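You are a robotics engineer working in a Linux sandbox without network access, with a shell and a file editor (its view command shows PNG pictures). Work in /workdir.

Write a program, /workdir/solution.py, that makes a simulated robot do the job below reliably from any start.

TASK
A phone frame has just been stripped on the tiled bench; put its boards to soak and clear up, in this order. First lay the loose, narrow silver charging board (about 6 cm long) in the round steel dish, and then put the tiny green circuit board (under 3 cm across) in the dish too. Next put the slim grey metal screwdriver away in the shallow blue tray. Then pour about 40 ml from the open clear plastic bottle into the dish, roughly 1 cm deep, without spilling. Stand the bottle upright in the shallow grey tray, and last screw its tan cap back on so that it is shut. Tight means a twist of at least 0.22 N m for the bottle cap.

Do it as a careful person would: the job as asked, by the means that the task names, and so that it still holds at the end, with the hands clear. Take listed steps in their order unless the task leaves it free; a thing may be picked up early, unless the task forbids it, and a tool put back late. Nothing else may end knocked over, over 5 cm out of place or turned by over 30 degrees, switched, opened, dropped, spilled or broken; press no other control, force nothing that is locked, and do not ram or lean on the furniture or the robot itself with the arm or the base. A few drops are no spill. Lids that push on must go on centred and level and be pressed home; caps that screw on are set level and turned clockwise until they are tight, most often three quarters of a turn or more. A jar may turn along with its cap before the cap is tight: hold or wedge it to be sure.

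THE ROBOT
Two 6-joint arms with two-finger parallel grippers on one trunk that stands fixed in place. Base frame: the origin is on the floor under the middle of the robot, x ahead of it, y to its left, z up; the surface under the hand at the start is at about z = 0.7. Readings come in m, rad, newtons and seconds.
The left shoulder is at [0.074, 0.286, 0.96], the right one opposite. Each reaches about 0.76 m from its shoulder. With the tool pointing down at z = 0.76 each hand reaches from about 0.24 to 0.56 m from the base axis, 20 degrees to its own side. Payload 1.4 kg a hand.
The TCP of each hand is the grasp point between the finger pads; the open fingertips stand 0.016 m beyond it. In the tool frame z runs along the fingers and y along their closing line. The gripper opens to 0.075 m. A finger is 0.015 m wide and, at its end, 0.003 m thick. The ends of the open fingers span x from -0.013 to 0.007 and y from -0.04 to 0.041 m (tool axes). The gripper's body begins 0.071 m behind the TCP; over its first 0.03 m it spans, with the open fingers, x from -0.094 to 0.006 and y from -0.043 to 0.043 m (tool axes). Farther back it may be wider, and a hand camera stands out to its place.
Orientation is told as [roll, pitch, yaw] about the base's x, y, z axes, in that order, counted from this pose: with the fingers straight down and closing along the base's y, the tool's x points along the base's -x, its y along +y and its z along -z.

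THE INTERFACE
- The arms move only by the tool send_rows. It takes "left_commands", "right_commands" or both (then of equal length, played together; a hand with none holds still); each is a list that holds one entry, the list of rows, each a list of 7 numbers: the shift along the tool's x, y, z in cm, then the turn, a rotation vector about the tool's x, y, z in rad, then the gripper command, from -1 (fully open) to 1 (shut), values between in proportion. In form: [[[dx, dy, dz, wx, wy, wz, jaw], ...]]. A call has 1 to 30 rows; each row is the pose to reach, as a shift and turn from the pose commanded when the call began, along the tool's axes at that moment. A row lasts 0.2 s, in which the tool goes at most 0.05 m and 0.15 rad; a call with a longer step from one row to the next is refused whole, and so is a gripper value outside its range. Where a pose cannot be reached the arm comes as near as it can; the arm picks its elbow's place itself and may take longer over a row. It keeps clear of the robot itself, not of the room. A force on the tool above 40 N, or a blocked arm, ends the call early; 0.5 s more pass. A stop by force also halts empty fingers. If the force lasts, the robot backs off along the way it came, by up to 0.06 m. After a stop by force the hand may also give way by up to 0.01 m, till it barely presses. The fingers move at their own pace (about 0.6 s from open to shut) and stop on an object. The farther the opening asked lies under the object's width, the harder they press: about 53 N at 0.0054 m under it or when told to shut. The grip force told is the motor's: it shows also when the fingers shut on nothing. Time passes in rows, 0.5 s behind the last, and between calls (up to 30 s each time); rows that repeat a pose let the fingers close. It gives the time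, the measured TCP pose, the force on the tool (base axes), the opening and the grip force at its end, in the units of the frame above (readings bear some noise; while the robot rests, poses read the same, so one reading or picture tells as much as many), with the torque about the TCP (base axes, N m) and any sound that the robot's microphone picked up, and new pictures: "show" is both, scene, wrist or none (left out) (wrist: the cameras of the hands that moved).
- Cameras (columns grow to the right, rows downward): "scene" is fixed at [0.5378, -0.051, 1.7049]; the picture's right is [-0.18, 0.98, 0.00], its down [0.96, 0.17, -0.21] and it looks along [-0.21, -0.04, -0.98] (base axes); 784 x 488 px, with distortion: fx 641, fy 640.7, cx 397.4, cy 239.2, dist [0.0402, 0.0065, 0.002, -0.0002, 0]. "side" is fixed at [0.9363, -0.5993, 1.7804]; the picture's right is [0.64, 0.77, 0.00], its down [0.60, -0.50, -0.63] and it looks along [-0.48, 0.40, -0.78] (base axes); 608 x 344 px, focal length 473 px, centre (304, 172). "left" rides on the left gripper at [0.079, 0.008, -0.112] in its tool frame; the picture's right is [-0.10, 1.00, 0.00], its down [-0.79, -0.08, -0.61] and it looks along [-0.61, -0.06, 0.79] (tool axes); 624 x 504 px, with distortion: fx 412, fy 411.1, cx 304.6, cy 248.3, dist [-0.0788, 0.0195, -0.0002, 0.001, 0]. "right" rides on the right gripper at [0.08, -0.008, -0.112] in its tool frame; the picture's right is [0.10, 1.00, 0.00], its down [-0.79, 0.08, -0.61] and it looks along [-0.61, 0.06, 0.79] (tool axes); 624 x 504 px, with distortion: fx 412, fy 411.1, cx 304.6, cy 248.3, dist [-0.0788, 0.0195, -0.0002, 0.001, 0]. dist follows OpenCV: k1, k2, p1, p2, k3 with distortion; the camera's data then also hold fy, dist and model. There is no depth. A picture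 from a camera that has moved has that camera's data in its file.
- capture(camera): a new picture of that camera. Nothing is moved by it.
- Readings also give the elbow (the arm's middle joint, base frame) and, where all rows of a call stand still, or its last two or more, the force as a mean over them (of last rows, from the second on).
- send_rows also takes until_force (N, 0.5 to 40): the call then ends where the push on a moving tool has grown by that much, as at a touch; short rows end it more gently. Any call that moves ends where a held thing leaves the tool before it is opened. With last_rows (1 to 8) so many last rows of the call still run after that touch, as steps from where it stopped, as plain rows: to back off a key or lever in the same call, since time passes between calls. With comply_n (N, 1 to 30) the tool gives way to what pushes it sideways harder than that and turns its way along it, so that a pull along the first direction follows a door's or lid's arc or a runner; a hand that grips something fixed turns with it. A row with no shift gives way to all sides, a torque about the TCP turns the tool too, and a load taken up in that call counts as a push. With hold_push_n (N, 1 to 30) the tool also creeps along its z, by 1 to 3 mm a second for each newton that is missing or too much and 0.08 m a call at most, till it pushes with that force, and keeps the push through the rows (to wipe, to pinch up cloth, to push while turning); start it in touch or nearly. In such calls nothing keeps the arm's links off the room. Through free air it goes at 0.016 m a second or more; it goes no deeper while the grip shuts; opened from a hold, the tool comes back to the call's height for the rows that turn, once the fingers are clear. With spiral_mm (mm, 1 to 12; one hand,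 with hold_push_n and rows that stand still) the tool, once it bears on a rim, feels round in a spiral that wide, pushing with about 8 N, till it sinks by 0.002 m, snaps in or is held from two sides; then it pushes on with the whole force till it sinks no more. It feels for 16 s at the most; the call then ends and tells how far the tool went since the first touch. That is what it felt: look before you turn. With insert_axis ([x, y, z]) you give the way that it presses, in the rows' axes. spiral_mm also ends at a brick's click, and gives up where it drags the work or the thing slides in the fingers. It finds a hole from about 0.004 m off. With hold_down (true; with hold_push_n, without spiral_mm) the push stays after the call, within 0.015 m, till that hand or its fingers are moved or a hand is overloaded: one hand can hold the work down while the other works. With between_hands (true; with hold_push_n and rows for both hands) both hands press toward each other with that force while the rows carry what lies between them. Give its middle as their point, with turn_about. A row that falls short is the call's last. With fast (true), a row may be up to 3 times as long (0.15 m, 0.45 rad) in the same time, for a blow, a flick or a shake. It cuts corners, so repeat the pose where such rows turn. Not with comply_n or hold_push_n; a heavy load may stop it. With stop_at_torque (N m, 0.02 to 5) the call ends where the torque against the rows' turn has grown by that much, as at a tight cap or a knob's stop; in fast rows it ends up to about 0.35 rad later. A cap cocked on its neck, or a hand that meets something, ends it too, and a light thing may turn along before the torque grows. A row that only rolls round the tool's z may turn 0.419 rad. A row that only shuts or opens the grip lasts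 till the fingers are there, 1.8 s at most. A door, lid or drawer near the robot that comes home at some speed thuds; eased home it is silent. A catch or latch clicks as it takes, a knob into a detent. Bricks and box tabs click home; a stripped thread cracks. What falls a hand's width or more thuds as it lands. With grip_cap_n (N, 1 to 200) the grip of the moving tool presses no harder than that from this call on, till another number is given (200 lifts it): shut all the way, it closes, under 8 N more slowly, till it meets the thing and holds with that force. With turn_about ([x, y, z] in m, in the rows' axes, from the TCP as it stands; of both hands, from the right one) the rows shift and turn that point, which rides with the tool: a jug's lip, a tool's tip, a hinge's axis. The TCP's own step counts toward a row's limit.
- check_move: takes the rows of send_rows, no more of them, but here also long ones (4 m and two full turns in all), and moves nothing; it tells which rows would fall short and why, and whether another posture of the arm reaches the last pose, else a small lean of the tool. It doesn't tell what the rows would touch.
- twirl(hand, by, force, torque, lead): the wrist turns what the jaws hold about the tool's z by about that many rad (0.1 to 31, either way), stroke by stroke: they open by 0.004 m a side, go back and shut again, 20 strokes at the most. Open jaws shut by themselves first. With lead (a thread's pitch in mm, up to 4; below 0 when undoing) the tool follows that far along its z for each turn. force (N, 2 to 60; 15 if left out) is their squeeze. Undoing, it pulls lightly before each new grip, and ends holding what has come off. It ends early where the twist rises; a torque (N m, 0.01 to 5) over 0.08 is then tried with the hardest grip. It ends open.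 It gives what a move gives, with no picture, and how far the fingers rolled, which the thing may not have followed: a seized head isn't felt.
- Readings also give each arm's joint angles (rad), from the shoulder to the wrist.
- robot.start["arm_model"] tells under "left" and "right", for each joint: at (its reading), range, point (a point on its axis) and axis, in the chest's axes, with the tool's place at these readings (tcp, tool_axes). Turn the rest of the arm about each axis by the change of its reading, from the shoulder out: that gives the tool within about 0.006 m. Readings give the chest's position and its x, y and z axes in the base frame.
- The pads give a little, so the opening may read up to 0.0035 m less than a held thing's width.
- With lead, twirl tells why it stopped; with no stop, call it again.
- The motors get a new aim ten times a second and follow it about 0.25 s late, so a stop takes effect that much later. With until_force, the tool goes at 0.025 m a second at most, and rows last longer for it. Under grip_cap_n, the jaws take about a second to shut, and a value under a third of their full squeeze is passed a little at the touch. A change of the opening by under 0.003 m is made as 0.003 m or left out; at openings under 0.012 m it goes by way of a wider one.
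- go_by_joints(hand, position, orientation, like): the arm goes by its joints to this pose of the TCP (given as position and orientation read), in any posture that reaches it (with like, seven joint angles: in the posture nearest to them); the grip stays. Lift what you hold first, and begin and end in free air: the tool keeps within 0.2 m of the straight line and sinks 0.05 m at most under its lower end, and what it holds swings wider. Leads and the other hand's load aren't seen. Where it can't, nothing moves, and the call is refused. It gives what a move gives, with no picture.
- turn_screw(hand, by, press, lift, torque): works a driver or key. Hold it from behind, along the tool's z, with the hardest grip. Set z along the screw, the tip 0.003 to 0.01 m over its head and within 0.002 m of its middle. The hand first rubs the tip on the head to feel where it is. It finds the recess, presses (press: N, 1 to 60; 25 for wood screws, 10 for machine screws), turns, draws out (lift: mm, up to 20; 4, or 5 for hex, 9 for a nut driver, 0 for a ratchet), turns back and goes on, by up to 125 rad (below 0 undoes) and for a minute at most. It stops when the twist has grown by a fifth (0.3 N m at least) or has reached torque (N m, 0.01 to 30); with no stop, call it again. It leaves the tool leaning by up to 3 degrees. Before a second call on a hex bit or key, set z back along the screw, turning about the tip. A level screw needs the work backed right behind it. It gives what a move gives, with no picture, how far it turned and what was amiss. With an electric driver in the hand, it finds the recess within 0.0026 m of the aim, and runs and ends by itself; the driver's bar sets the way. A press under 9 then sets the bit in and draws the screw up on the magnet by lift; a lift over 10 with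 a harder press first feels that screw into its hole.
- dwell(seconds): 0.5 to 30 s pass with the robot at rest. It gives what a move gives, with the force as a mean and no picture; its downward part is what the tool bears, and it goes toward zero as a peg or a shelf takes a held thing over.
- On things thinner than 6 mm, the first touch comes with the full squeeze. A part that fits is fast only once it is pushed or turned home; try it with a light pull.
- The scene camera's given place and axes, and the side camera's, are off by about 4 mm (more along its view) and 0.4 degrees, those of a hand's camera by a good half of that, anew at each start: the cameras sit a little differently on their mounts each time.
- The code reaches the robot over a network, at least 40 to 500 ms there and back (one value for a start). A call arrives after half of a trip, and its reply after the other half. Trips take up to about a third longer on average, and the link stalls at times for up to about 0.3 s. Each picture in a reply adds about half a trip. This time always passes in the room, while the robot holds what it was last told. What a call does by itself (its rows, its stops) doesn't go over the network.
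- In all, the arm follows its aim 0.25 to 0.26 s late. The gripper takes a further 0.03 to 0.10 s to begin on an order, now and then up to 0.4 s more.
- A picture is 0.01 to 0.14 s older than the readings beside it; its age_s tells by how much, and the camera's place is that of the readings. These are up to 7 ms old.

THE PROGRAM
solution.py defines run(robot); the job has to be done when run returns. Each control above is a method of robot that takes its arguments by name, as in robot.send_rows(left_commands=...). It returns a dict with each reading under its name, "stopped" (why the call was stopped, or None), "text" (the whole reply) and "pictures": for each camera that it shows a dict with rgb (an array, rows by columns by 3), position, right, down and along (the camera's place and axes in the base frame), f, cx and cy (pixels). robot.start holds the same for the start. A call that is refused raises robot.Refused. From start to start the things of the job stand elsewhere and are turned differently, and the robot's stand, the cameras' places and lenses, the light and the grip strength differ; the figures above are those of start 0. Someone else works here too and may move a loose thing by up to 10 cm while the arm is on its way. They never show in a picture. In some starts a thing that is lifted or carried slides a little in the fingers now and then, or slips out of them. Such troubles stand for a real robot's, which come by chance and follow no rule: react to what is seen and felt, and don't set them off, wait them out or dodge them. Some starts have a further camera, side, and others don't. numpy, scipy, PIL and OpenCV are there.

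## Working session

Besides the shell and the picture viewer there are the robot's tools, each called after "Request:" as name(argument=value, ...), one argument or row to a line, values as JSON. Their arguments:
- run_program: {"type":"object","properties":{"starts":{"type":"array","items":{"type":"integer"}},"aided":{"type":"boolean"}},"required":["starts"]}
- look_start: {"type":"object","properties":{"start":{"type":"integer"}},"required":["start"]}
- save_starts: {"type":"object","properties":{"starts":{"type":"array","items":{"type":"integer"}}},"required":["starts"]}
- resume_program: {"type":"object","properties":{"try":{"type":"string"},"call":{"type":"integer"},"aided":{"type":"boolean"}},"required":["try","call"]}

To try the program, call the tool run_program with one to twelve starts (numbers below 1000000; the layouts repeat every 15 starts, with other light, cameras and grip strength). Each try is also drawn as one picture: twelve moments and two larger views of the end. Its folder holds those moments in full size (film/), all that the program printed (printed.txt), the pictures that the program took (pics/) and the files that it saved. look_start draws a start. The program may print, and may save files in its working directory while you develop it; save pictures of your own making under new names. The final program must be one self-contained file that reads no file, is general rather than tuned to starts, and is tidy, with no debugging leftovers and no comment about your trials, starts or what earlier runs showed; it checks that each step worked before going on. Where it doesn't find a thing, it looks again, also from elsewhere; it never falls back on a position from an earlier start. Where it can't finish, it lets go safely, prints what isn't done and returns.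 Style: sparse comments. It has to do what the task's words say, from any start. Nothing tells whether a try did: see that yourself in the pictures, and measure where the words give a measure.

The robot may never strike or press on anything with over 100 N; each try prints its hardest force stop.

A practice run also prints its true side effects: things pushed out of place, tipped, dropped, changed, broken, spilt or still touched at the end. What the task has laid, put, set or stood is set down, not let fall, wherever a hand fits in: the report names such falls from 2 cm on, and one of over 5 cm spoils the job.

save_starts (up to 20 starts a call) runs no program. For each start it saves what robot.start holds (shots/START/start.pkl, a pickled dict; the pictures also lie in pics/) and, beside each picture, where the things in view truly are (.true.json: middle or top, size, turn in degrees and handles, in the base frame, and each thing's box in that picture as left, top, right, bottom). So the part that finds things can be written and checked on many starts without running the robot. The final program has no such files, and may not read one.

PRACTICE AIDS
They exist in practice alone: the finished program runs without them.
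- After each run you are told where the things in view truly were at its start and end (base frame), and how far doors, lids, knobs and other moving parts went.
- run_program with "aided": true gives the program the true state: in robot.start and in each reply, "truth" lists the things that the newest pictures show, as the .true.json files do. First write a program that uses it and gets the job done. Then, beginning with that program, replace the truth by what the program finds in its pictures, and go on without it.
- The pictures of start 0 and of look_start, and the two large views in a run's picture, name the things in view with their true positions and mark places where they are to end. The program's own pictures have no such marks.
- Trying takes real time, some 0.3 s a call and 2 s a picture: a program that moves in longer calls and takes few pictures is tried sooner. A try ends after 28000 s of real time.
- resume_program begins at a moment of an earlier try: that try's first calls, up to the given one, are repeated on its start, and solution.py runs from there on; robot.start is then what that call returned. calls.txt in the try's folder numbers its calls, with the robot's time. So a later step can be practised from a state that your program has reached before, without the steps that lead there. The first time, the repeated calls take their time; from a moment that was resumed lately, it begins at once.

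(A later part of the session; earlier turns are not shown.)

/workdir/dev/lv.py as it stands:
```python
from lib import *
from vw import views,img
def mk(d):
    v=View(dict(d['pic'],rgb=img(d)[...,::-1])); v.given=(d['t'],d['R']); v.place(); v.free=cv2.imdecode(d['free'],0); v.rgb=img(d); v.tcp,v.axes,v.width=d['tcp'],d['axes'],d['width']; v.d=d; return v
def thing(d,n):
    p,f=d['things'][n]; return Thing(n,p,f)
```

```bash
cd /workdir/dev; cat p_world.py p_eyes.py
```

```text
def prism(points, half, corner=0.0, wall=0.0):
    """Signed distance to a centred upright box with rounded corners, hollow if it has a wall."""
    corner = min(corner, *half[:2])
    x, y, z = np.moveaxis(abs(points) - half + [corner, corner, 0], -1, 0)
    side = np.hypot(np.maximum(x, 0), np.maximum(y, 0)) + np.minimum(np.maximum(x, y), 0) - corner
    side = abs(side + wall / 2) - wall / 2 if wall else side
    return np.hypot(np.maximum(side, 0), np.maximum(z, 0)) + np.minimum(np.maximum(side, z), 0)


def flanks(profile, eye):
    """The outline of an upright body of revolution as seen from eye, and its tangents."""
    r, _, z = gaussian_filter1d(along(profile, 800)[0], 5, axis=0, mode="nearest").T
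    slope = np.gradient(r) / np.gradient(z)
    cos = (r - (z - eye[2]) * slope) / np.hypot(*eye[:2])
    r, z, slope, cos = np.array([r, z, slope, cos])[:, np.logical_and.accumulate(abs(cos) < 0.95)]
    points, tangents = [np.zeros((0, 3))], [np.zeros((0, 3))]
    for side in (-1, 1) if len(r) > 1 else ():
        out = heading(bearing(eye) + side * np.arccos(cos))
        line = out * r[:, None] + UP * z[:, None]
        even = KDTree(line).query(along(line, 70)[0])[1]
        points.append(line[even])
        tangents.append(np.cross(out - UP * slope[:, None], line - eye)[even])
    return np.vstack(points), np.vstack(tangents)


class Thing:
    def __init__(self, name, pose, floor=BENCH):
        self.name, self.shape, self.pose, self.floor = name, SHAPES[name], np.array(pose, float), floor

    @property
    def foot(self):
        return np.r_[self.pose[:2], self.floor]

    def distance(self, points):
        shape = self.shape
        local = (points - self.foot) @ turn_about(UP, self.pose[2])
        return prism(local, [*shape.outline.max(0), shape.top], 0.01 if shape.period else shape.radius, shape.wall)

    def carry(self, points):
        return points @ turn_about(UP, self.pose[2]).T + self.foot

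    def edge(self, eye):
        """The outline seen from eye, in the thing's own frame, and its tangents in the room."""
        shape, M = self.shape, turn_about(UP, self.pose[2])
        if self.name == "bottle":
            points, tangents = flanks(BOTTLE, eye - self.foot)
            return points @ M, tangents
        points = shape.points + UP * shape.height
        if shape.taper is not None:
            wall = shape.normals - UP * shape.taper / shape.height
            faces = (((eye - self.foot) @ M - points) * wall).sum(1) > 0
            points = points - np.outer(faces, UP * shape.height) - faces[:, None] * shape.normals * shape.taper
        return points, shape.tangents @ M.T


def match_things(view, things, reach):
    view.matches = []
    for thing in things:
        points, tangents = thing.edge(view.t)
        if len(points):
            good, pixels, normals = view.match(thing.carry(points), tangents, reach)
            view.matches += [(thing, points[good], pixels, normals)] if good.sum() >= 12 else []


def refine(views, thing, reaches, rise=1e-5):
    """Slide the thing, and lift it by about rise, till its outline lies on edges; tells how many points do."""
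    moved, pull = np.zeros(4), np.array([0.02, 0.02, rise, 0.3]) ** -2.0
    for reach in np.repeat(reaches, 2):
        rows = [np.zeros((0, 5))]
        for view in views:
            match_things(view, [thing], reach)
            for _, points, *seen in view.matches:
                miss, gain = view.misfit(thing.carry(points), *seen)
                rows.append(np.c_[miss, gain, np.cross(thing.carry(points) - thing.foot, gain)[:, 2]])
        miss, J = np.vstack(rows)[:, 0], np.vstack(rows)[:, 1:]
        weight = 0.25 / ((reach / 5) ** 2 + miss ** 2)
        step = np.linalg.solve(np.diag(pull) + J.T * weight @ J, -pull * moved - J.T @ (weight * miss))
        moved, thing.pose, thing.floor = moved + step, thing.pose + step[[0, 1, 3]], thing.floor + step[2]
    return (abs(miss) < 1).sum()


def agreement(view):
    """How many matched edge points of the view the model explains, and their share."""
    misses = [view.misfit(thing.carry(points), *seen)[0] for thing, points, *seen in view.matches]
    close = abs(np.concatenate(misses + [[9]])) < 1
    return close.sum(), close.mean()


def fit_mount(arm, views):
    """Move the hand's camera till the fingers lie where its pictures, laid over each other, show them."""
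    arm.eye, view = arm.told_eye, copy.copy(views[0])
    view.image, view.free = np.mean([each.image for each in views], 0), np.ones_like(view.free)
    edges = [along(finger(FINGER_EDGE, side, view.width)[::side], 50) for side in (-1, 1)]
    points, tangents = (np.vstack(part) @ view.axes.T for part in zip(*edges))
    for reach in (16, 16, 12, 8, 5, 3, 3):
        view.place()
        good, pixels, normals = view.match(view.tcp + points, tangents, reach, np.array([1.0, 0, 0]))
        miss, gain = view.misfit(view.tcp + points[good], pixels, normals)
        weight = 1 / np.hypot(miss, reach / 2)
        arm.eye = arm.eye + np.linalg.lstsq(gain * weight[:, None], miss * weight, rcond=None)[0] @ view.axes
    for each in views:
        each.place()


def aim_roughly(view, things, span):
    """Turn the view's camera, by up to span, so that the things' outlines fall on edges."""
    edges = [thing.edge(view.t) for thing in things]
    points = np.vstack([thing.carry(edge[0]) for thing, edge in zip(things, edges)])
    way = view.slopes(points, np.vstack([edge[1] for edge in edges])) @ [1, 1j]
    slope = cv2.Sobel(view.image, -1, 1, 0) + 1j * cv2.Sobel(view.image, -1, 0, 1)
    edge = (slope ** 2).sum(2)
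    edge = edge / (abs(edge) + max(25 * np.median(abs(edge)), 0.03)) * view.free
    edge = cv2.GaussianBlur(np.float32(np.dstack([edge.real, edge.imag])), (0, 0), 2.5)
    edge[[0, -1]], edge[:, [0, -1]] = 0, 0
    facing, best = -np.conj(way / (abs(way) + 1e-9)) ** 2, (-np.inf, None)
    tilts = np.array(list(itertools.product(np.arange(-span, span, rad(0.35)), repeat=2)))
    for roll in np.arange(-span, span + 1e-3, rad(1)):
        rolled = view.t + (points - view.t) @ turn(view.R[:, 2] * roll)
        flow = [view.slopes(rolled, np.cross(rolled - view.t, axis)) for axis in view.R.T[:2]]
        found = view.sample(view.project(rolled) + np.tensordot(tilts, flow, 1), edge)
        fit = found[..., 0] @ facing.real - found[..., 1] @ facing.imag
        best = max(best, (fit.max(), tuple(view.R @ [*tilts[fit.argmax()], roll])))
    view.noise[3:] += best[1]
    view.place()


def adjust(views, things, arms=(), scale=0.5, rounds=3):
    """Fit the things' poses, the arms' faults and each view's own error to the matched edges."""
    blocks = [(thing, thing.pose, thing.pose.copy(), np.array([0.02, 0.02, 0.3])) for thing in things]
    blocks += [(arm, arm.faults, arm.USUAL_FAULTS, arm.FAULT_SPREAD) for arm in arms] + [(view, view.noise, 0, view.spread) for view in views]
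    ends = np.cumsum([len(block[1]) for block in blocks])
    columns = {id(block[0]): np.arange(end - len(block[1]), end) for block, end in zip(blocks, ends)}
    for _ in range(rounds):
        pull = np.concatenate([spread ** -2.0 for *_, spread in blocks])
        for view in views:
            pull[columns[id(view)]] /= 1 + np.mean((view.noise / view.spread) ** 2) / 4
        H, g = np.diag(pull), pull * np.concatenate([value - mean for _, value, mean, _ in blocks])
        for view in views:
            for thing, points, pixels, normals in view.matches:
                points = thing.carry(points)
                miss, gain = view.misfit(points, pixels, normals)
                camera = -np.hstack([gain, np.cross(points - view.t, gain)])
                parts = [(view, camera), (thing, np.c_[gain[:, :2], np.cross(points - thing.foot, gain)[:, 2]])]
                parts += [(view.arm, camera @ view.moves)] if view.arm else []
                at, J = (np.hstack(part) for part in zip(*[(columns[id(owner)], J) for owner, J in parts if id(owner) in columns]))
                weight = 0.25 / (scale ** 2 + miss ** 2)
                H[np.ix_(at, at)] += J.T @ (J * weight[:, None])
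                g[at] += J.T @ (weight * miss)
        step = np.linalg.solve(H, -g)
        for owner, value, *_ in blocks:
            value += step[columns[id(owner)]]
        for view in views:
            view.place()
    return H


LANDMARKS = ("blue tray", "grey tray", "phone", "dish")
AREA = np.array([[0.17, -0.48], [0.78, 0.56]])


class Eyes(Room):
    """Finds the things, and learns from them how the arms truly stand."""

    def __init__(self, robot):
        super().__init__(robot)
        self.scene = self.latest = self.before = None
        self.lifted, self.finished, self.mistakes = set(), set(), []

    def shoot(self, arm):
        return HandView(self.robot.capture(camera=arm.hand)["pictures"][arm.hand], arm)

    def overhead(self):
        view = View(self.robot.capture(camera="scene")["pictures"]["scene"])
        view.noise[:] = self.scene.noise if self.scene else 0
        view.place()
        return view

    def detect(self, view, name, near=None, span=0.03):
        """The thing at its best fit in the view, near a place or anywhere; None if nothing fits."""
        low, high = AREA if near is None else near[:2] + np.array([[-span], [span]])
        larger = [self.things[other] for other in itertools.takewhile(name.__ne__, SHAPES) if other in self.things]
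        scores, poses = view.scores(name, low, high, view.without(larger))
        for other, place in self.mistakes:
            scores[(other == name) & (view.arm is None) & (norm(poses[:, :2] - place, axis=1) < 0.02)] = -9
        return Thing(name, poses[scores.argmax()]) if scores.max() > -0.3 else None

    def survey(self):
        """Clear the overhead camera's sight and bring all things' places up to date."""
        self.park(self.arms)
        view = self.latest = self.overhead()
        for name in SHAPES:
            if name in self.finished or any(arm.hold and arm.hold.name == name for arm in self.arms):
                continue
            old = self.things.pop(name, None)
            new = old and self.detect(view, name, old.foot, 0.012) or self.detect(view, name)
            if new and name in LANDMARKS:
                refine([view], new, (4, 3, 2))
            if new:
                self.things[name] = old if old and norm(new.foot - old.foot) < 0.004 else new
        self.scene = self.scene or view

    def find(self, name):
        if name not in self.things:
            raise Trouble(f"the {name} is not to be seen")

    def need(self, *names):
        self.survey()
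        for name in names:
            self.find(name)

    def calibrate(self):
        """Picture the large things from very different postures and fit each arm's faults to them."""
        marks = [self.things[name] for name in LANDMARKS if name in self.things]
        if len(marks) < 2:
            raise Trouble("too few things are in sight to check the arms against")
        points, views = np.vstack([mark.carry(mark.shape.points) for mark in marks]), [self.scene]
        match_things(self.scene, marks, 2.5)
        for arm in self.arms:
            self.berth, own, first = 0.04, [], HandView(self.robot.start["pictures"][arm.hand], arm)
            self.park([self.other(arm)])
            for count in range(12):
                p, R, seen = self.lookouts(arm, points, 0.3 if len(own) < 3 else 0.18)
                q = arm.reach(p, R)[0]
                novelty = np.min([norm((q - view.q) * [1.5, 1.5, 1.5, 1, 1, 0.6], axis=1) for view in own] or [1], 0)
                k = (novelty * np.minimum(seen.sum(1), 110 if own else 400)).argmax()
                self.go(arm, p[k], R[k])
                view = self.shoot(arm)
                fit_mount(arm, [view, first, *own])
                if self.register(view, marks, rad(3 if own else 8)):
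                    own.append(view)
                    for slack in (10, 0.1):
                        view.spread = view.spread * slack
                        adjust(views + own, marks, self.arms, scale=1 if slack > 1 else 0.5)
                self.berth = 0.04 if len(own) < 3 else 0.02
                if len(own) == 8:
                    break
            if len(own) < 5:
                raise Trouble(f"the {arm.hand} hand's camera does not agree with the overhead one")
            views += own
            for _ in range(2):
                for view in views:
                    match_things(view, marks, 2.5)
                adjust(views, marks, self.arms)
        self.berth = 0.015

    @staticmethod
    def register(view, marks, span):
        aim_roughly(view, marks, span)
        spread, view.spread = view.spread, np.repeat([0.015, 0.06], 3)
        for reach in (12, 8, 5, 3):
            match_things(view, marks, reach)
            adjust([view], [], scale=reach / 5)
        view.spread, (count, share) = spread, agreement(view)
        return count > 40 and share > 0.5

    def look(self, arm, name):
        """Find a thing again from close by, as the hand sees it."""
        view, old = self.shoot(arm), self.things.pop(name)
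        new = self.detect(view, name, old.foot) or self.detect(view, name, old.foot, 0.13)
        if not new:
            self.mistakes.append((name, old.pose[:2]))
            raise Trouble(f"the {name} is not where it was seen")
        refine([view], new, (6, 4, 2.5))
        self.things[name] = new
        return new
```

```bash
cd /workdir/dev; cat tr2.py wlooks.py mkset.py t13.py; ls -la tr_*.pkl set.pkl
```

```text
from lib import *
cv2.setNumThreads(1)
CU=['blue','grey','tan','green','red','dark','bright','black','busy','sharp','hidden']; FE=['edge','hard']+['i_'+c for c in CU]+['a_'+c for c in CU]
ORDER=list(SHAPES); LO,HI=AREA; SMALL=('chip','cap','charger','screwdriver')
def look(w,b): return (b,{k:w.get(k,0) for k in('edge','hard')},{c:w.get('i_'+c,0) for c in CU},{c:w.get('a_'+c,0) for c in CU})
def unlook(L): return {**L[1],**{'i_'+k:v for k,v in L[2].items()},**{'a_'+k:v for k,v in L[3].items()}},L[0]
def view(d):
    rgb=cv2.imdecode(d['png'],1); v=View(dict(d['pic'],rgb=rgb[...,::-1])); v.given=(d['t'],d['R']); v.place(); v.free=cv2.imdecode(d['free'],0); v.rgb=rgb; return v
def box(v,hand):
    g=np.moveaxis(np.mgrid[LO[0]:HI[0]:.01,LO[1]:HI[1]:.01,.7:.8],0,-1)[:,:,0]; ok=v.shows(v.project(g))
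    if hand: ok&=norm(g-v.t,axis=2)<.42
    if ok.sum()<10: return None
    return g[ok].min(0)[:2],g[ok].max(0)[:2]
def mine(d,n,v,b):
    sh=SHAPES[n]; T=d['T']; rows=[]; key=(*d['key'],d['hand'])
    free=v.without([Thing(m,T[m]) for m in ORDER[:min(ORDER.index(n),7)] if m not in d['gone']])
    sc,pl=v.scores(n,*b,free)
    if len(sc)<2: return rows
    pad=sh.half*sh.step; M=[v.cues(b[0]-pad,b[1]+pad,BENCH+z,sh.step,free) for z in sh.levels]; org=M[0][1][0,0]; shape=M[0][1].shape
    def feat(p):
        i,j=np.round((p[:2]-org)/sh.step).astype(int); w=np.s_[i-sh.half:i+sh.half+1,j-sh.half:j+sh.half+1]; k=sh.stamps(p[2])
        if min(i,j)<sh.half or i+sh.half>=shape[0] or j+sh.half>=shape[1]: return None
        return np.mean([[(m[c][w].real*k[0]+m[c][w].imag*k[1]).sum() for c in('edge','hard')]+[(m[c][w]*k[r]).sum() for r in(2,3) for c in CU] for m,_ in M],0)
    dist=norm(pl[:,:2]-T[n][:2],axis=1); ok=dist<(.005 if len(sh.levels)==1 else .01)+(.012 if n=='screwdriver' else 0)
    if ok.any() and n not in d['gone'] and not(d['hand'] and n in d.get('stale',())):
        k=np.where(ok,sc,-99).argmax(); f=feat(pl[k])
        if f is not None and f[FE.index('i_hidden')]<(.05 if n in SMALL else .25) and f[FE.index('a_hidden')]<.35: rows.append((1,f,key,pl[k],sc[k],pl[k]-T[n]))
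    sc=np.where(dist>max(.03,sh.radius*(1.3 if len(sh.levels)==1 else 2.2))+.06*(n in d['gone'] and d['hand']),sc,-99)
    if n=='screwdriver' and 'charger' not in d['gone']: sc[norm(pl[:,:2]-T['charger'][:2],axis=1)<.04]=-99
    if d['hand'] and d['gone']-{n} & set(SMALL): pass
    for _ in range(4):
        k=sc.argmax()
        if sc[k]<-90: break
        f=feat(pl[k])
        if f is not None: rows.append((0,f,key,pl[k],sc[k],None))
        sc[norm(pl[:,:2]-pl[k,:2],axis=1)<.025]=-99
    return rows
def fit(rows,use=None,l1=.004,l2=.001,wp=2):
    from scipy.optimize import minimize
    y=np.array([r[0] for r in rows])*2-1.; X=np.array([r[1] for r in rows]); m=np.array([use is None or f in use for f in FE]); X=np.c_[X[:,m],np.ones(len(X))]; wt=np.where(y>0,wp,1.)
    def f(w):
        h=np.maximum(0,1-y*(X@w)); a=np.sqrt(w[:-1]**2+1e-4); c=np.minimum(h,1.5); return (wt*c*(2*h-c)).sum()/100+l1*a.sum()+l2*(w[:-1]**2).sum(),-2*(wt*c*y)@X/100+np.r_[l1*w[:-1]/a+2*l2*w[:-1],0]
    w=minimize(f,np.zeros(X.shape[1]),jac=True,method='L-BFGS-B').x; return dict(zip(np.array(FE)[m].tolist(),w[:-1].tolist())),w[-1]
def report(n,rows,W):
    w=np.array([W[0].get(f,0) for f in FE]); sc=np.array([r[1]@w+W[1] for r in rows]); y=np.array([r[0] for r in rows]); H=np.array([r[2][2] for r in rows])
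    print(n,{k:round(v,1) for k,v in W[0].items() if abs(v)>.12},round(W[1],2))
    for h in (False,True):
        if ((y==1)&(H==h)).any(): print('   ','hand ' if h else 'scene','pos',((y==1)&(H==h)).sum(),np.sort(sc[(y==1)&(H==h)])[:7].round(1),'neg',np.sort(sc[(y==0)&(H==h)])[::-1][:7].round(1))
    return sc,y
if __name__=='__main__':
    part,of=map(int,sys.argv[1].split('/')); D=pickle.load(open('set.pkl','rb'))[part::of]
    for n in sys.argv[2:]:
        t0=time.time(); n=n.replace('_',' ')
        try: W,OLD=pickle.load(open(f'tr_{n}.pkl','rb'))
        except FileNotFoundError: W,OLD=unlook(LOOKS[n]),[]
        LOOKS[n]=look(*W); rows=[]
        for d in D:
            if d['hand'] and n in('phone','can','bottle','grey tray'): continue
            v=view(d); b=box(v,d['hand'])
            if b is not None: rows+=mine(d,n,v,b)
        keys={r[2] for r in rows}; ALL=[r for r in OLD if not(r[0] and r[2] in keys)]+rows
        W=fit(ALL); pickle.dump((W,ALL),open(f'tr_{n}.pkl','wb')); report(n,ALL,W); print('    %.0fs'%(time.time()-t0),flush=True)
import re
def write(W,look):
    out=[]
    for n,(w,b) in W.items():
        b,*parts=look(w,b)
        f=lambda d:'dict('+', '.join(f'{k}={round(float(v),1):g}' for k,v in d.items() if round(v,1))+')'
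        out.append(f'    "{n}": ({b:.1f}, {f(parts[0])}, {f(parts[1])},\n{" "*(len(n)+9)}{f(parts[2])}),')
    s=open('/workdir/dev/p_view.py').read()
    s=re.sub(r'#LOOKS\n.*#END\n','#LOOKS\nLOOKS = {\n'+'\n'.join(out)+'\n}\n#END\n',s,flags=re.S); open('/workdir/dev/p_view.py','w').write(s)
from lv import *
import glob,json
cv2.setNumThreads(1)
NAMES = {'bottle': 'alcohol bottle', 'blue tray': 'blue board tray', 'grey tray': 'grey scrap tray', 'cap': 'bottle cap', 'charger': 'charging board', 'chip': 'small circuit board', 'screwdriver': 'grey precision screwdriver', 'dish': 'steel alcohol dish', 'phone': 'stripped phone frame', 'can': 'empty red can'}
def lay(s):
    tr=layout(s%15)
    if s%15: tr['blue']=np.r_[tr['cap'][:2]+[.18,.2],-np.pi/2]
    tr['phone']=np.r_[tr['cap'][:2]+[.26,-.04],-np.pi/2]; tr['can']=np.r_[tr['cap'][:2]+[.226,.414],0]
    return truths(tr)
def reg(v,T):
    marks=[Thing(n,T[n]) for n in LANDMARKS]; v.spread=np.repeat([.005,rad(.45)],3)
    aim_roughly(v,marks,rad(1.2))
    for reach in (5,3,2,2):
        match_things(v,marks,reach); adjust([v],[],scale=reach/5)
    return agreement(v)
def pack(key,v,T,gone,hand):
    return dict(key=key,png=cv2.imencode('.png',v.rgb)[1],pic=v.pic,t=v.t,R=v.R,free=cv2.imencode('.png',v.free)[1],T=T,gone=gone,hand=hand)
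try: D=pickle.load(open('set.pkl','rb'))
except FileNotFoundError: D=[]
have={d['key'][0] for d in D}
for s in list(range(20))+list(range(100,140)):
    if 'shot%d'%s in have: continue
    st=load(s); T=lay(s); p=st['pictures']['scene']; v=View(p); v.rgb=p['rgb'][...,::-1].copy(); v.pic={k:x for k,x in p.items() if k!='rgb'}
    for t in json.load(open(glob.glob(f'/workdir/shots/{s}/pics/*scene.true.json')[0]))['things']:
        for n,m in NAMES.items():
            if m==t['name']: T[n]=np.array([*t['centre'][:2],rad(t['yaw']+90*(n=='charger'))])
    for h in HANDS:
        a=Arm(Fake(st),h); x,R,A,P=a.forward(a.q)
        for seg in ((P[1],P[2]),(P[2],P[3]),(P[3],P[5]),(P[5],x),(x+R@[.079,0,-.112],x+R@[-.05,0,-.09])):
            v.cover(v.free,np.vstack([np.array(seg)+d*.055 for d in np.vstack([np.eye(3),-np.eye(3)])]),4)
    g=reg(v,T); D.append(pack(('shot%d'%s,0),v,T,set(),False))
    if g[1]<.6: print('poor',s,g)
for f in sorted(glob.glob('/workdir/runs/*/views.pkl')):
    run=f.split('/')[-2]
    if run in have: continue
    V=pickle.load(open(f,'rb')); s=int(run.split('start')[1]); last=None; ns=nh=0
    if not V or not V[0].get('truth'): continue
    for i,d in enumerate(V):
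        T=lay(s); gone=set(); stale=set()
        for n,m in NAMES.items():
            if t:=d['truth'].get(m):
                T[n]=np.array([*t['centre'][:2],rad(t['yaw']+90*(n=='charger'))])
                if t['centre'][2]>{'bottle':.7795,'can':.77,'dish':.717,'cap':.7125,'blue tray':.713,'grey tray':.713,'phone':.704,'charger':.7035,'chip':.7025,'screwdriver':.7055}[n]: gone.add(n)
                if t['at']!=d['n']: stale.add(n)
        if 'bottle' in gone and d['tag']!='scene' or d.get('label'): continue
        v=mk(d); v.pic=d['pic']
        if d['tag']=='scene':
            sig=tuple(np.round(np.concatenate([T[n][:2] for n in T]),2))
            if sig==last or ns>=5 or 'cap' in gone or d['truth'].get(NAMES['bottle'],{}).get('tilt',0)>3 or d['truth'].get(NAMES['bottle'],{'centre':[0,0,0]})['centre'][2]>.785: continue
            last=sig; ns+=1; v.given=(np.array(d['pic']['position']),nearest_rotation(np.column_stack([d['pic'][k] for k in('right','down','along')]))); v.place(); g=reg(v,T)
            if g[1]<.6: print('poor',run,d['n'],g)
        else:
            if v.R[2,2]>-.5 or nh>=22 or d['n']<38 and i%3: continue
            nh+=1
            off=[d['things'][n][0][:2]-T[n][:2] for n in LANDMARKS if n in d['things']]; off=np.median(off,0)
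            if d['n']<38:
                v.spread=np.repeat([.015,.06],3)
                if not Eyes.register(v,[Thing(n,T[n]) for n in LANDMARKS],rad(8)): continue
            else: v.t=v.t-np.r_[off,0]
        e=pack((run,d['n']),v,T,gone,d['tag']!='scene'); e['stale']=stale; D.append(e)
pickle.dump(D,open('set.pkl','wb')); print(len(D),sum(d['hand'] for d in D))
from train import *
import wlooks
WW={}
for tag in 'AB':
  W,ALL=pickle.load(open(f'train{tag}.pkl','rb'))
  for n in W:
    rows=[r for r in ALL[n] if r[2][1]!='side']
    if n=='screwdriver':
        ch={}
        for r in ALL['charger']:
            if r[0]: ch[r[2][0]]=r[3][:2]
        rows=[r for r in rows if r[0] or r[2][0] not in ch or norm(r[3][:2]-ch[r[2][0]])>.05]
    if n in('screwdriver','charger'):
        rows=[r for r in rows if not r[0] or (r[1][FE.index('i_hidden')]<.03 and r[1][FE.index('a_hidden')]<.15 and r[2] not in[(5,'start'),(18,'start'),(19,'start'),(14,'start')])]
    Wn=fit(rows,l1=.01); Wn=fit(rows,[k for k,v in Wn[0].items() if abs(v)>.8 and 'hidden' not in k],l1=.002); report(n,rows,Wn); WW[n]=Wn
wlooks.write(WW,look)
-rw-r--r-- 1 agent agent 338815581 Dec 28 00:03 set.pkl
-rw-r--r-- 1 agent agent   1015020 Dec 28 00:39 tr_blue tray.pkl
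-rw-r--r-- 1 agent agent    324712 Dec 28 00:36 tr_bottle.pkl
-rw-r--r-- 1 agent agent    312659 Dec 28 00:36 tr_can.pkl
-rw-r--r-- 1 agent agent   1041877 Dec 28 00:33 tr_cap.pkl
-rw-r--r-- 1 agent agent    991786 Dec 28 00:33 tr_charger.pkl
-rw-r--r-- 1 agent agent   1081258 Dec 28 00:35 tr_chip.pkl
-rw-r--r-- 1 agent agent   1042592 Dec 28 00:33 tr_dish.pkl
-rw-r--r-- 1 agent agent    322911 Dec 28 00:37 tr_grey tray.pkl
-rw-r--r-- 1 agent agent    326893 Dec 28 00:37 tr_phone.pkl
-rw-r--r-- 1 agent agent   1016878 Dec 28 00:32 tr_screwdriver.pkl
```

```bash
cd /workdir/dev; cat p_plan.py p_job.py
```

```text
@functools.cache
def hand_balls(width):
    """Balls (x, y, z, radius) that cover the hand, in the tool's frame."""
    balls = [(0.079, 0, -0.112, 0.027), (0.035, 0, -0.125, 0.025)] + [(-0.044, 0, z, 0.04) for z in (-0.13, -0.18, -0.23)]
    balls += [(x, y, -0.083, 0.017) for x in np.linspace(-0.083, -0.005, 4) for y in np.linspace(-0.045, 0.045, 4)]
    for z, r in ((0.0145, 0.0015), (0.005, 0.002), (-0.005, 0.003), (-0.016, 0.004), (-0.03, 0.007), (-0.048, 0.01)):
        spine = np.linspace(0.76 * z - 0.016 + r, 0.0065 - r, 3)
        balls += [(x, side * (width / 2 + r), z, r) for x in spine for side in (-1, 1)]
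    return np.array(balls)


def balls_of(arm):
    return np.vstack([hand_balls(round(arm.width, 3)), *([arm.hold.balls] if arm.hold else [])])


class Hold:
    """A thing in the hand, with its frame given in the tool's."""

    def __init__(self, thing, p, R):
        self.name, shape = thing.name, thing.shape
        yaw = thing.pose[2] if shape.period else bearing(R[:, 1]) - np.pi / 2
        self.foot, self.axes = (thing.foot - p) @ R, R.T @ turn_about(UP, yaw)
        rings = np.vstack([shape.points[::4] + UP * z for z in np.linspace(0, shape.top, int(shape.top / 0.025) + 1)])
        self.balls = np.c_[self.foot + rings @ self.axes.T, np.zeros(len(rings))]

    def tool(self, foot, axes):
        R = axes @ self.axes.T
        return foot - R @ self.foot, R


# Centre, half size and corner radius of the robot's crossbar and shoulders, and of what bounds its work space.
BODY = [((0, 0, 0.833), (0.166, 0.6, 0.027), 0), *[((0.06, y, 0.9), (0.065, 0.065, 0.135), 0.065) for y in (-0.3, 0.3)]]
BOUNDS = [((1.15, 0, 1.23), (0.5, 1, 0.3), 0), ((0.5, 1.03, 1), (1, 0.5, 1), 0)]
HOVER = UP * 0.05
GAZE = np.array([-0.37, 0, 0.93])


class Room:
    """Where the things are, and how the arms get round them."""

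    def __init__(self, robot):
        self.robot, self.arms = robot, [Arm(robot, hand) for hand in HANDS]
        self.things, self.parked, self.claims = {}, set(), {}
        self.berth, self.apart = 0.04, 0.025
        self.random = np.random.default_rng(0)

    def other(self, arm):
        return self.arms[arm is self.arms[0]]

    def distance_to(self, arm, points, postures=None):
        """How far the points are from the arm, its hand and its load, wherever it is or is about to be."""
        q, balls = np.array(postures or [arm.q, *self.claims.get(arm, [])]), balls_of(arm)
        p, R, _, P = arm.forward(q + arm.error(q))
        links = np.linspace(P[:, 1:4], P[:, 2:5], 8, axis=1).reshape(len(q), -1, 3)
        centres = np.hstack([p[:, None] + balls[:, :3] @ flip(R), links]).reshape(-1, 3) + arm.shift
        gaps, nearest = KDTree(centres).query(points)
        return gaps - np.tile(np.r_[balls[:, 3], [0.04] * links.shape[1]], len(q))[nearest]

    def clearance(self, arm, q, balls, skip=(), sink=0.0):
        """The least gap between the balls and anything; fingers and load may come nearer to the bench by sink."""
        centres, as_read = (p[..., None, :] + balls[:, :3] @ flip(R) for p, R in (arm.pose(q), arm.forward(q)[:2]))
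        gaps = [centres[..., 2] - BENCH + sink * (balls[:, 3] < 0.012)]
        gaps += [prism(points - centre, *size) for points, boxes in ((as_read, BODY), (centres, BOUNDS)) for centre, *size in boxes]
        gaps += [thing.distance(centres) for name, thing in self.things.items() if name not in skip]
        if self.other(arm) not in self.parked:
            gaps.append(self.distance_to(self.other(arm), centres) - self.apart)
        return (np.min(gaps, 0) - balls[:, 3]).min(-1)

    def strain(self, arm, p, R, balls, skip=(), shifts=(0 * HOVER, HOVER / 2, HOVER)):
        """A cost for each pose and its shifts that grows without bound near a joint's limit or an obstacle."""
        joints, margins = zip(*[arm.reach(p + shift, R) for shift in shifts])
        margin, gap = np.min(margins, 0) - 0.02, np.zeros(len(p))
        if margin.max() > 0:
            gap[margin > 0] = np.min([self.clearance(arm, q[margin > 0], balls, skip, 0.03) for q in joints], 0)
        return np.where(gap > 0, 0.04 / (abs(margin) + 0.01) + 0.004 / (abs(gap) + 0.0005), np.inf)

    def route(self, arm, goal, skip=()):
        """Two waypoints that lead clear of everything; a load stays low, near upright and over the bench."""
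        balls, best = balls_of(arm), np.linspace(arm.q, goal, 4)
        for spread in (0, 0.15, 0.4, 0.25, 0.1, *[0.8, 0.4, 0.2, 0.1, 0.05] * 3):
            noise = self.random.normal(size=(50 if spread else 1, 4, 6)) * np.array([[0], [1], [1], [0]])
            ways = best + noise * np.linspace(0, spread, len(noise))[:, None, None]
            q = np.linspace(ways[:, :-1], ways[:, 1:], 12, axis=2).reshape(len(ways), -1, 6)
            p, R = arm.pose(q)
            gap = self.clearance(arm, q, balls, skip)
            wanted = np.min([gap[:, [end]] + 0.3 * norm(p - p[:, [end]], axis=2) for end in (0, -1)], 0).clip(max=self.berth)
            lack = np.maximum(wanted - gap, 0).max(1) + np.maximum(min(0.04, arm.slack(best).min()) - arm.slack(ways).min(1), 0)
            cost = 200 * lack + norm(np.diff(ways, axis=1), axis=2).sum(1)
            if arm.hold:
                upright, ahead = (R @ arm.hold.axes)[..., 2, 2], p[..., 0]
                cost += 10 * p[..., 2].mean(1)
                for value, slack in ((upright, 0.1), (ahead, 0)):
                    cost += 30 * np.maximum(value[:, [0, -1]].min(1) - slack - value.min(1), 0)
            best, lack = ways[cost.argmin()], lack[cost.argmin()]
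            if lack < 0.001 and spread < 0.2:
                break
        if lack > self.berth / 2:
            raise Trouble(f"there is no clear way for the {arm.hand} arm")
        return best[1:]

    def go(self, arm, p, R, skip=()):
        if not self.claims:
            self.park([self.other(arm)])
        self.parked.discard(arm)
        arm.glide(self.route(arm, arm.solve(p, R), skip), 0.6 if arm.hold else 1)

    def park(self, arms):
        self.claims = {}
        for arm in arms:
            if arm not in self.parked:
                lean = np.arccos(-arm.hold.axes[2, 2]) if arm.hold else 0.0
                p = arm.base + [0.19 + 0.2 * np.sin(lean), 0.1 * np.sign(arm.base[1]), 1]
                arm.glide(self.route(arm, arm.solve(p, tool_axes(0.0, lean))), 0.6 if arm.hold else 1)
                self.parked.add(arm)

    def lookouts(self, arm, points, nearest=0.2):
        """Random clear poses of the hand, and which of the points its camera sees from each."""
        aims, spread = self.random.choice(points, 1500), self.random.uniform
        yaw, (roll, side, lean) = bearing(aims - arm.base), rad(spread([-90, -20, -25], [90, 20, 55], (len(aims), 3))).T
        R = turn(heading(yaw) * side[:, None]) @ turn(heading(yaw - np.pi / 2) * lean[:, None]) @ tool_axes(yaw + roll)
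        p = aims - R @ arm.eye - R @ GAZE * spread(nearest, 0.38, (len(aims), 1))
        q, margin = arm.reach(p, R)
        good = (margin > 0.12) & (self.clearance(arm, q, hand_balls(FULL_OPENING)) > self.berth + 0.01)
        p, R = p[good], R[good]
        x, y, z = np.moveaxis((points - (p + R @ arm.eye)[:, None]) @ R @ arm.lens, 2, 0)
        return p, R, (abs(x) < 0.65 * z) & (y > -0.52 * z) & (y < 0.12 * z) & (z < 0.45)


# Spots to pinch a thing at are x, y, heading in degrees, width and cost. The chip is too thin for a leaning hand,
# and the fingers stop just under its width, since a harder pinch can shoot it away.
Grip = collections.namedtuple("Grip", "opening shut force leans spots")
LEANS = range(-32, 44, 4)
GRIPS = {"charger": Grip(0.034, 0, 25, LEANS, [(0, 0, 0, 0.016, 0)]),
         "chip": Grip(0.043, 0.0185, 200, [0], [(0.011, 0, angle, 0.0235, abs(angle + 7) / 20) for angle in (-13, -7, -1)]),
         "screwdriver": Grip(0.028, 0, 25, LEANS, [(-0.002, 0, 0, 0.008, 0)]),
         "cap": Grip(0.054, 0, 25, [0], [(0, 0, angle, 0.032, 0) for angle in range(0, 180, 20)])}
FLOORS = {"dish": 0.004, "blue tray": 0.002, "grey tray": 0.002}
CARRY = UP * 0.04


class Tidier(Eyes):
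    """Carries small things to where they belong."""

    def places(self, arm, name, home):
        """Foot, yaw, tilt and cost of each way to lay the thing in its home."""
        box = self.things[home]
        spots = [np.linspace(-0.03, 0.03, 3) * (home != "dish")] * 2
        x, y, yaw, tilt = grid(*map(np.unique, spots), rad(np.arange(0, 360, 10)), rad(range(-30, 31, 10) if name == "chip" else [0]))
        lift = FLOORS[home] + 0.0015 + (name == "chip") * (0.005 + 0.014 * abs(tilt))
        return box.carry(np.c_[x, y, lift]), yaw, tilt, 10 * np.hypot(x, y) + 2 * tilt ** 2

    def waysides(self, home):
        """Free spots among the things, from which the arm nearer to the home could take over."""
        things, goal = list(self.things.values()), self.things[home].foot
        feet = self.random.dirichlet([0.3] * len(things), 400) @ [thing.foot for thing in things] * [1, 1, 0] + UP * BENCH
        feet = feet[np.all([thing.distance(feet) > 0.04 for thing in things], 0) & (norm(feet - goal, axis=1) < 0.25)][:40]
        spot, yaw = grid(range(len(feet)), rad(np.arange(0, 360, 20)))
        way = feet[spot] - min((arm.base + UP * BENCH for arm in self.arms), key=lambda base: norm(base - goal))
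        return feet[spot] + UP * 0.0015, yaw, 0 * yaw, 20 * abs(norm(way, axis=1) - 0.36) + abs(np.sin(yaw - bearing(way)))

    def choose_place(self, arm, hold, width, feet, yaw, tilt, cost):
        p, R = hold.tool(feet, turn_about(UP, yaw) @ turn_about(hold.axes[1], tilt))
        balls = np.vstack([hand_balls(round(width + 0.009, 3)), hold.balls])
        cost = cost + self.strain(arm, p, R, balls, [hold.name], [0, CARRY / 2, CARRY])
        cost = cost + 0.1 * norm(arm.reach(p, R)[0] - arm.q, axis=1)
        return cost.min(), p[cost.argmin()], R[cost.argmin()]

    def choose_grip(self, thing, places):
        """The cost, arm, tool pose and width of the easiest pinch from which one of the places is in reach."""
        grip = GRIPS[thing.name]
        kind, half_turn, lean = grid(range(len(grip.spots)), [0, np.pi], rad(grip.leans))
        x, y, angle, width, extra = np.array(grip.spots)[kind].T
        R = tool_axes(thing.pose[2] + rad(angle) + half_turn, lean)
        p, best = thing.carry(np.c_[x, y, 0 * x]) - fingertips(R, lean), (np.inf,)
        for arm, goals in zip(self.arms, places):
            cost = self.strain(arm, p, R, hand_balls(grip.opening), [thing.name]) + 4 * lean ** 2 + extra
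            cost += 0.3 * norm(arm.reach(p + HOVER, R)[0] - arm.q, axis=1)
            for k in np.argsort(cost):
                if cost[k] < best[0]:
                    total = cost[k] + self.choose_place(arm, Hold(thing, p[k], R[k]), width[k], *goals)[0]
                    best = (total, arm, p[k], R[k], width[k]) if total < best[0] else best
        return best

    def best_grip(self, thing, home):
        best = self.choose_grip(thing, [self.places(arm, thing.name, home) for arm in self.arms])
        if len(best) == 1:
            cost, *rest = self.choose_grip(thing, [self.waysides(home)] * 2)
            return cost + 5, *rest
        return best

    def drag(self, name, home):
        """Slide a thing that no hand can pinch to a better spot, under the closed fingertips."""
        thing, ways = self.things[name], []
        others = [other for other in self.things.values() if other is not thing]
        for shift in heading(rad(np.arange(0, 360, 30))) * 0.05:
            swept = np.linspace(0, shift, 6)[:, None] + thing.carry(thing.shape.points)
            gaps = np.min([other.distance(swept) for other in others], (0, 2))
            if gaps.min() >= min(gaps[0], 0.005):
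                cost = self.best_grip(Thing(name, thing.pose + shift, thing.floor), home)[0]
                ways.append((min(cost, 20) + 20 * norm(thing.foot + shift - self.things[home].foot) - 20 * gaps[-1], shift))
        shift = min(ways, key=lambda way: way[0], default=(0, UP * 0))[1]
        yaw, lean = grid(rad(np.arange(0, 360, 15)), rad(LEANS))
        R = tool_axes(yaw, lean)
        p = thing.foot + UP * thing.shape.top - fingertips(R, lean)
        costs = [self.strain(arm, p, R, hand_balls(0), [name], [0, HOVER, shift, shift + HOVER]) + lean ** 2 for arm in self.arms]
        side, k = divmod(cheapest(np.ravel(costs), f"no hand can get at the {name}"), len(p))
        arm, p, R = self.arms[side], p[k], R[k]
        arm.jaw = -0.2
        self.go(arm, p + HOVER, R)
        p = p - thing.foot + self.look(arm, name).foot
        arm.grip(0, grip_cap_n=15)
        arm.land(p, R, 3)
        arm.line(p + shift - UP * 0.002, R, step=0.004, push=3)
        arm.line(p + shift + HOVER, R, step=0.006)

    def pick(self, name, home):
        """The arm that has picked the thing up; None if it had to be dragged first."""
        grip = GRIPS[name]
        for looks in range(5):
            _, *best = self.best_grip(self.things[name], home)
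            if not best:
                return self.drag(name, home)
            arm, p, R, width = best
            if looks and arm.is_near(p + HOVER, R):
                break
            arm.jaw = 1 - 2 * grip.opening / FULL_OPENING
            self.go(arm, p + HOVER, R)
            self.look(arm, name)
        else:
            raise Trouble(f"the {name} does not hold still")
        arm.land(p, R, 3)
        arm.grip(grip.shut, rows=5, grip_cap_n=grip.force)
        if abs(arm.width - width) > 0.0035 or arm.value("grasp_force") < 6:
            raise Trouble(f"the {name} is not between the fingers")
        arm.hold = Hold(self.things.pop(name), p, R)
        self.lifted.add(name)
        arm.line(p + CARRY, R, step=0.006)
        return arm

    def fetch(self, name, home):
        """The arm that holds the thing and reaches its home; None if it has only been brought nearer."""
        arm = self.holder()
        if not arm:
            self.find(name)
            arm = self.pick(name, home)
        if not arm or np.isfinite(self.choose_place(arm, arm.hold, arm.width, *self.places(arm, name, home))[0]):
            return arm
        cost, p, R = self.choose_place(arm, arm.hold, arm.width, *self.waysides(home))
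        cheapest(cost, f"there is no place in reach for the {name}")
        self.go(arm, p + CARRY, R)
        self.set_down(arm, p, R)

    def put(self, arm, home):
        for looks in range(5):
            cost, p, R = self.choose_place(arm, arm.hold, arm.width, *self.places(arm, arm.hold.name, home))
            cheapest(cost, f"the {home} is out of reach")
            if looks and arm.is_near(p + CARRY, R):
                return self.set_down(arm, p, R)
            self.go(arm, p + CARRY, R)
            self.look(arm, home)
        raise Trouble(f"the {home} does not hold still")

    def set_down(self, arm, p, R):
        arm.settle(p + UP * 0.032, R, 0.0015, 3)
        arm.line(p, R, step=0.005)
        arm.grip(max(arm.width + 0.012, 0.019))
        arm.hold = None
        arm.line(p + HOVER, R, step=0.008)

    def holder(self):
        return next((arm for arm in self.arms if arm.hold), None)

    def recover(self):
        """After a mishap: let empty fingers open, and draw back from the bench and the bottle."""
        for arm in self.arms:
            if arm in self.parked:
                continue
            if not arm.holds:
                arm.hold = None
                with contextlib.suppress(Trouble):
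                    arm.grip(min(arm.width + 0.012, FULL_OPENING), grip_cap_n=200)
            back = CARRY if arm.hold else -0.045 * arm.pose()[1][:, 2]
            for shift in (back, back, CARRY, [0.02, 0, 0], CARRY):
                (p, R), bottle = arm.pose(), self.things.get("bottle")
                if p[2] < BENCH + 0.045 or bottle and bottle.distance(p) < 0.035:
                    with contextlib.suppress(Trouble):
                        arm.line(p + shift, R, step=0.008)

    def persist(self, step, *arguments, tries=10):
        """Repeat a step till it reports success."""
        for _ in range(tries):
            try:
                if step(*arguments):
                    return
            except Trouble as trouble:
                print(f"Trying again: {trouble}.")
                self.recover()
        raise Trouble("it would not work after several tries")

    def stow(self, name, home):
        """One try at getting the thing into its home; tells whether it is seen to lie there."""
        if not self.holder():
            self.need(home)
            if name not in self.lifted:
                self.before = self.interior(home)
            elif changed_area(self.before, self.interior(home)) > 0.25 * cv2.contourArea(np.float32(SHAPES[name].outline)):
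                self.finished.add(name)
                self.things.pop(name, None)
                return True
        if arm := self.fetch(name, home):
            self.put(arm, home)

    def interior(self, home):
        """The floor of a dish or tray in the last overhead picture, in cells of a millimetre."""
        box = self.things[home]
        half = box.shape.outline.max(0) - 0.01
        x, y = np.meshgrid(*(np.arange(-size, size, 0.001) for size in half))
        cells = self.latest.sample(self.latest.project(box.carry(np.dstack([x, y, 0 * x + 0.005]))))
        return cells * (bool(box.shape.period) | (np.hypot(x, y) < half[0]))[..., None]


def changed_area(before, after):
    change = cv2.GaussianBlur(norm(after - before - np.median(after - before, (0, 1)), axis=2), (0, 0), 1.5)
    return (change > 0.12).sum() * 1e-6


def fingertips(R, lean):
    """The way from the TCP to where the leaning fingertips touch the bench."""
    return R[..., 0] * np.clip(0.02 * lean, -0.004, 0.004)[:, None] + R[..., 2] * 0.016
```

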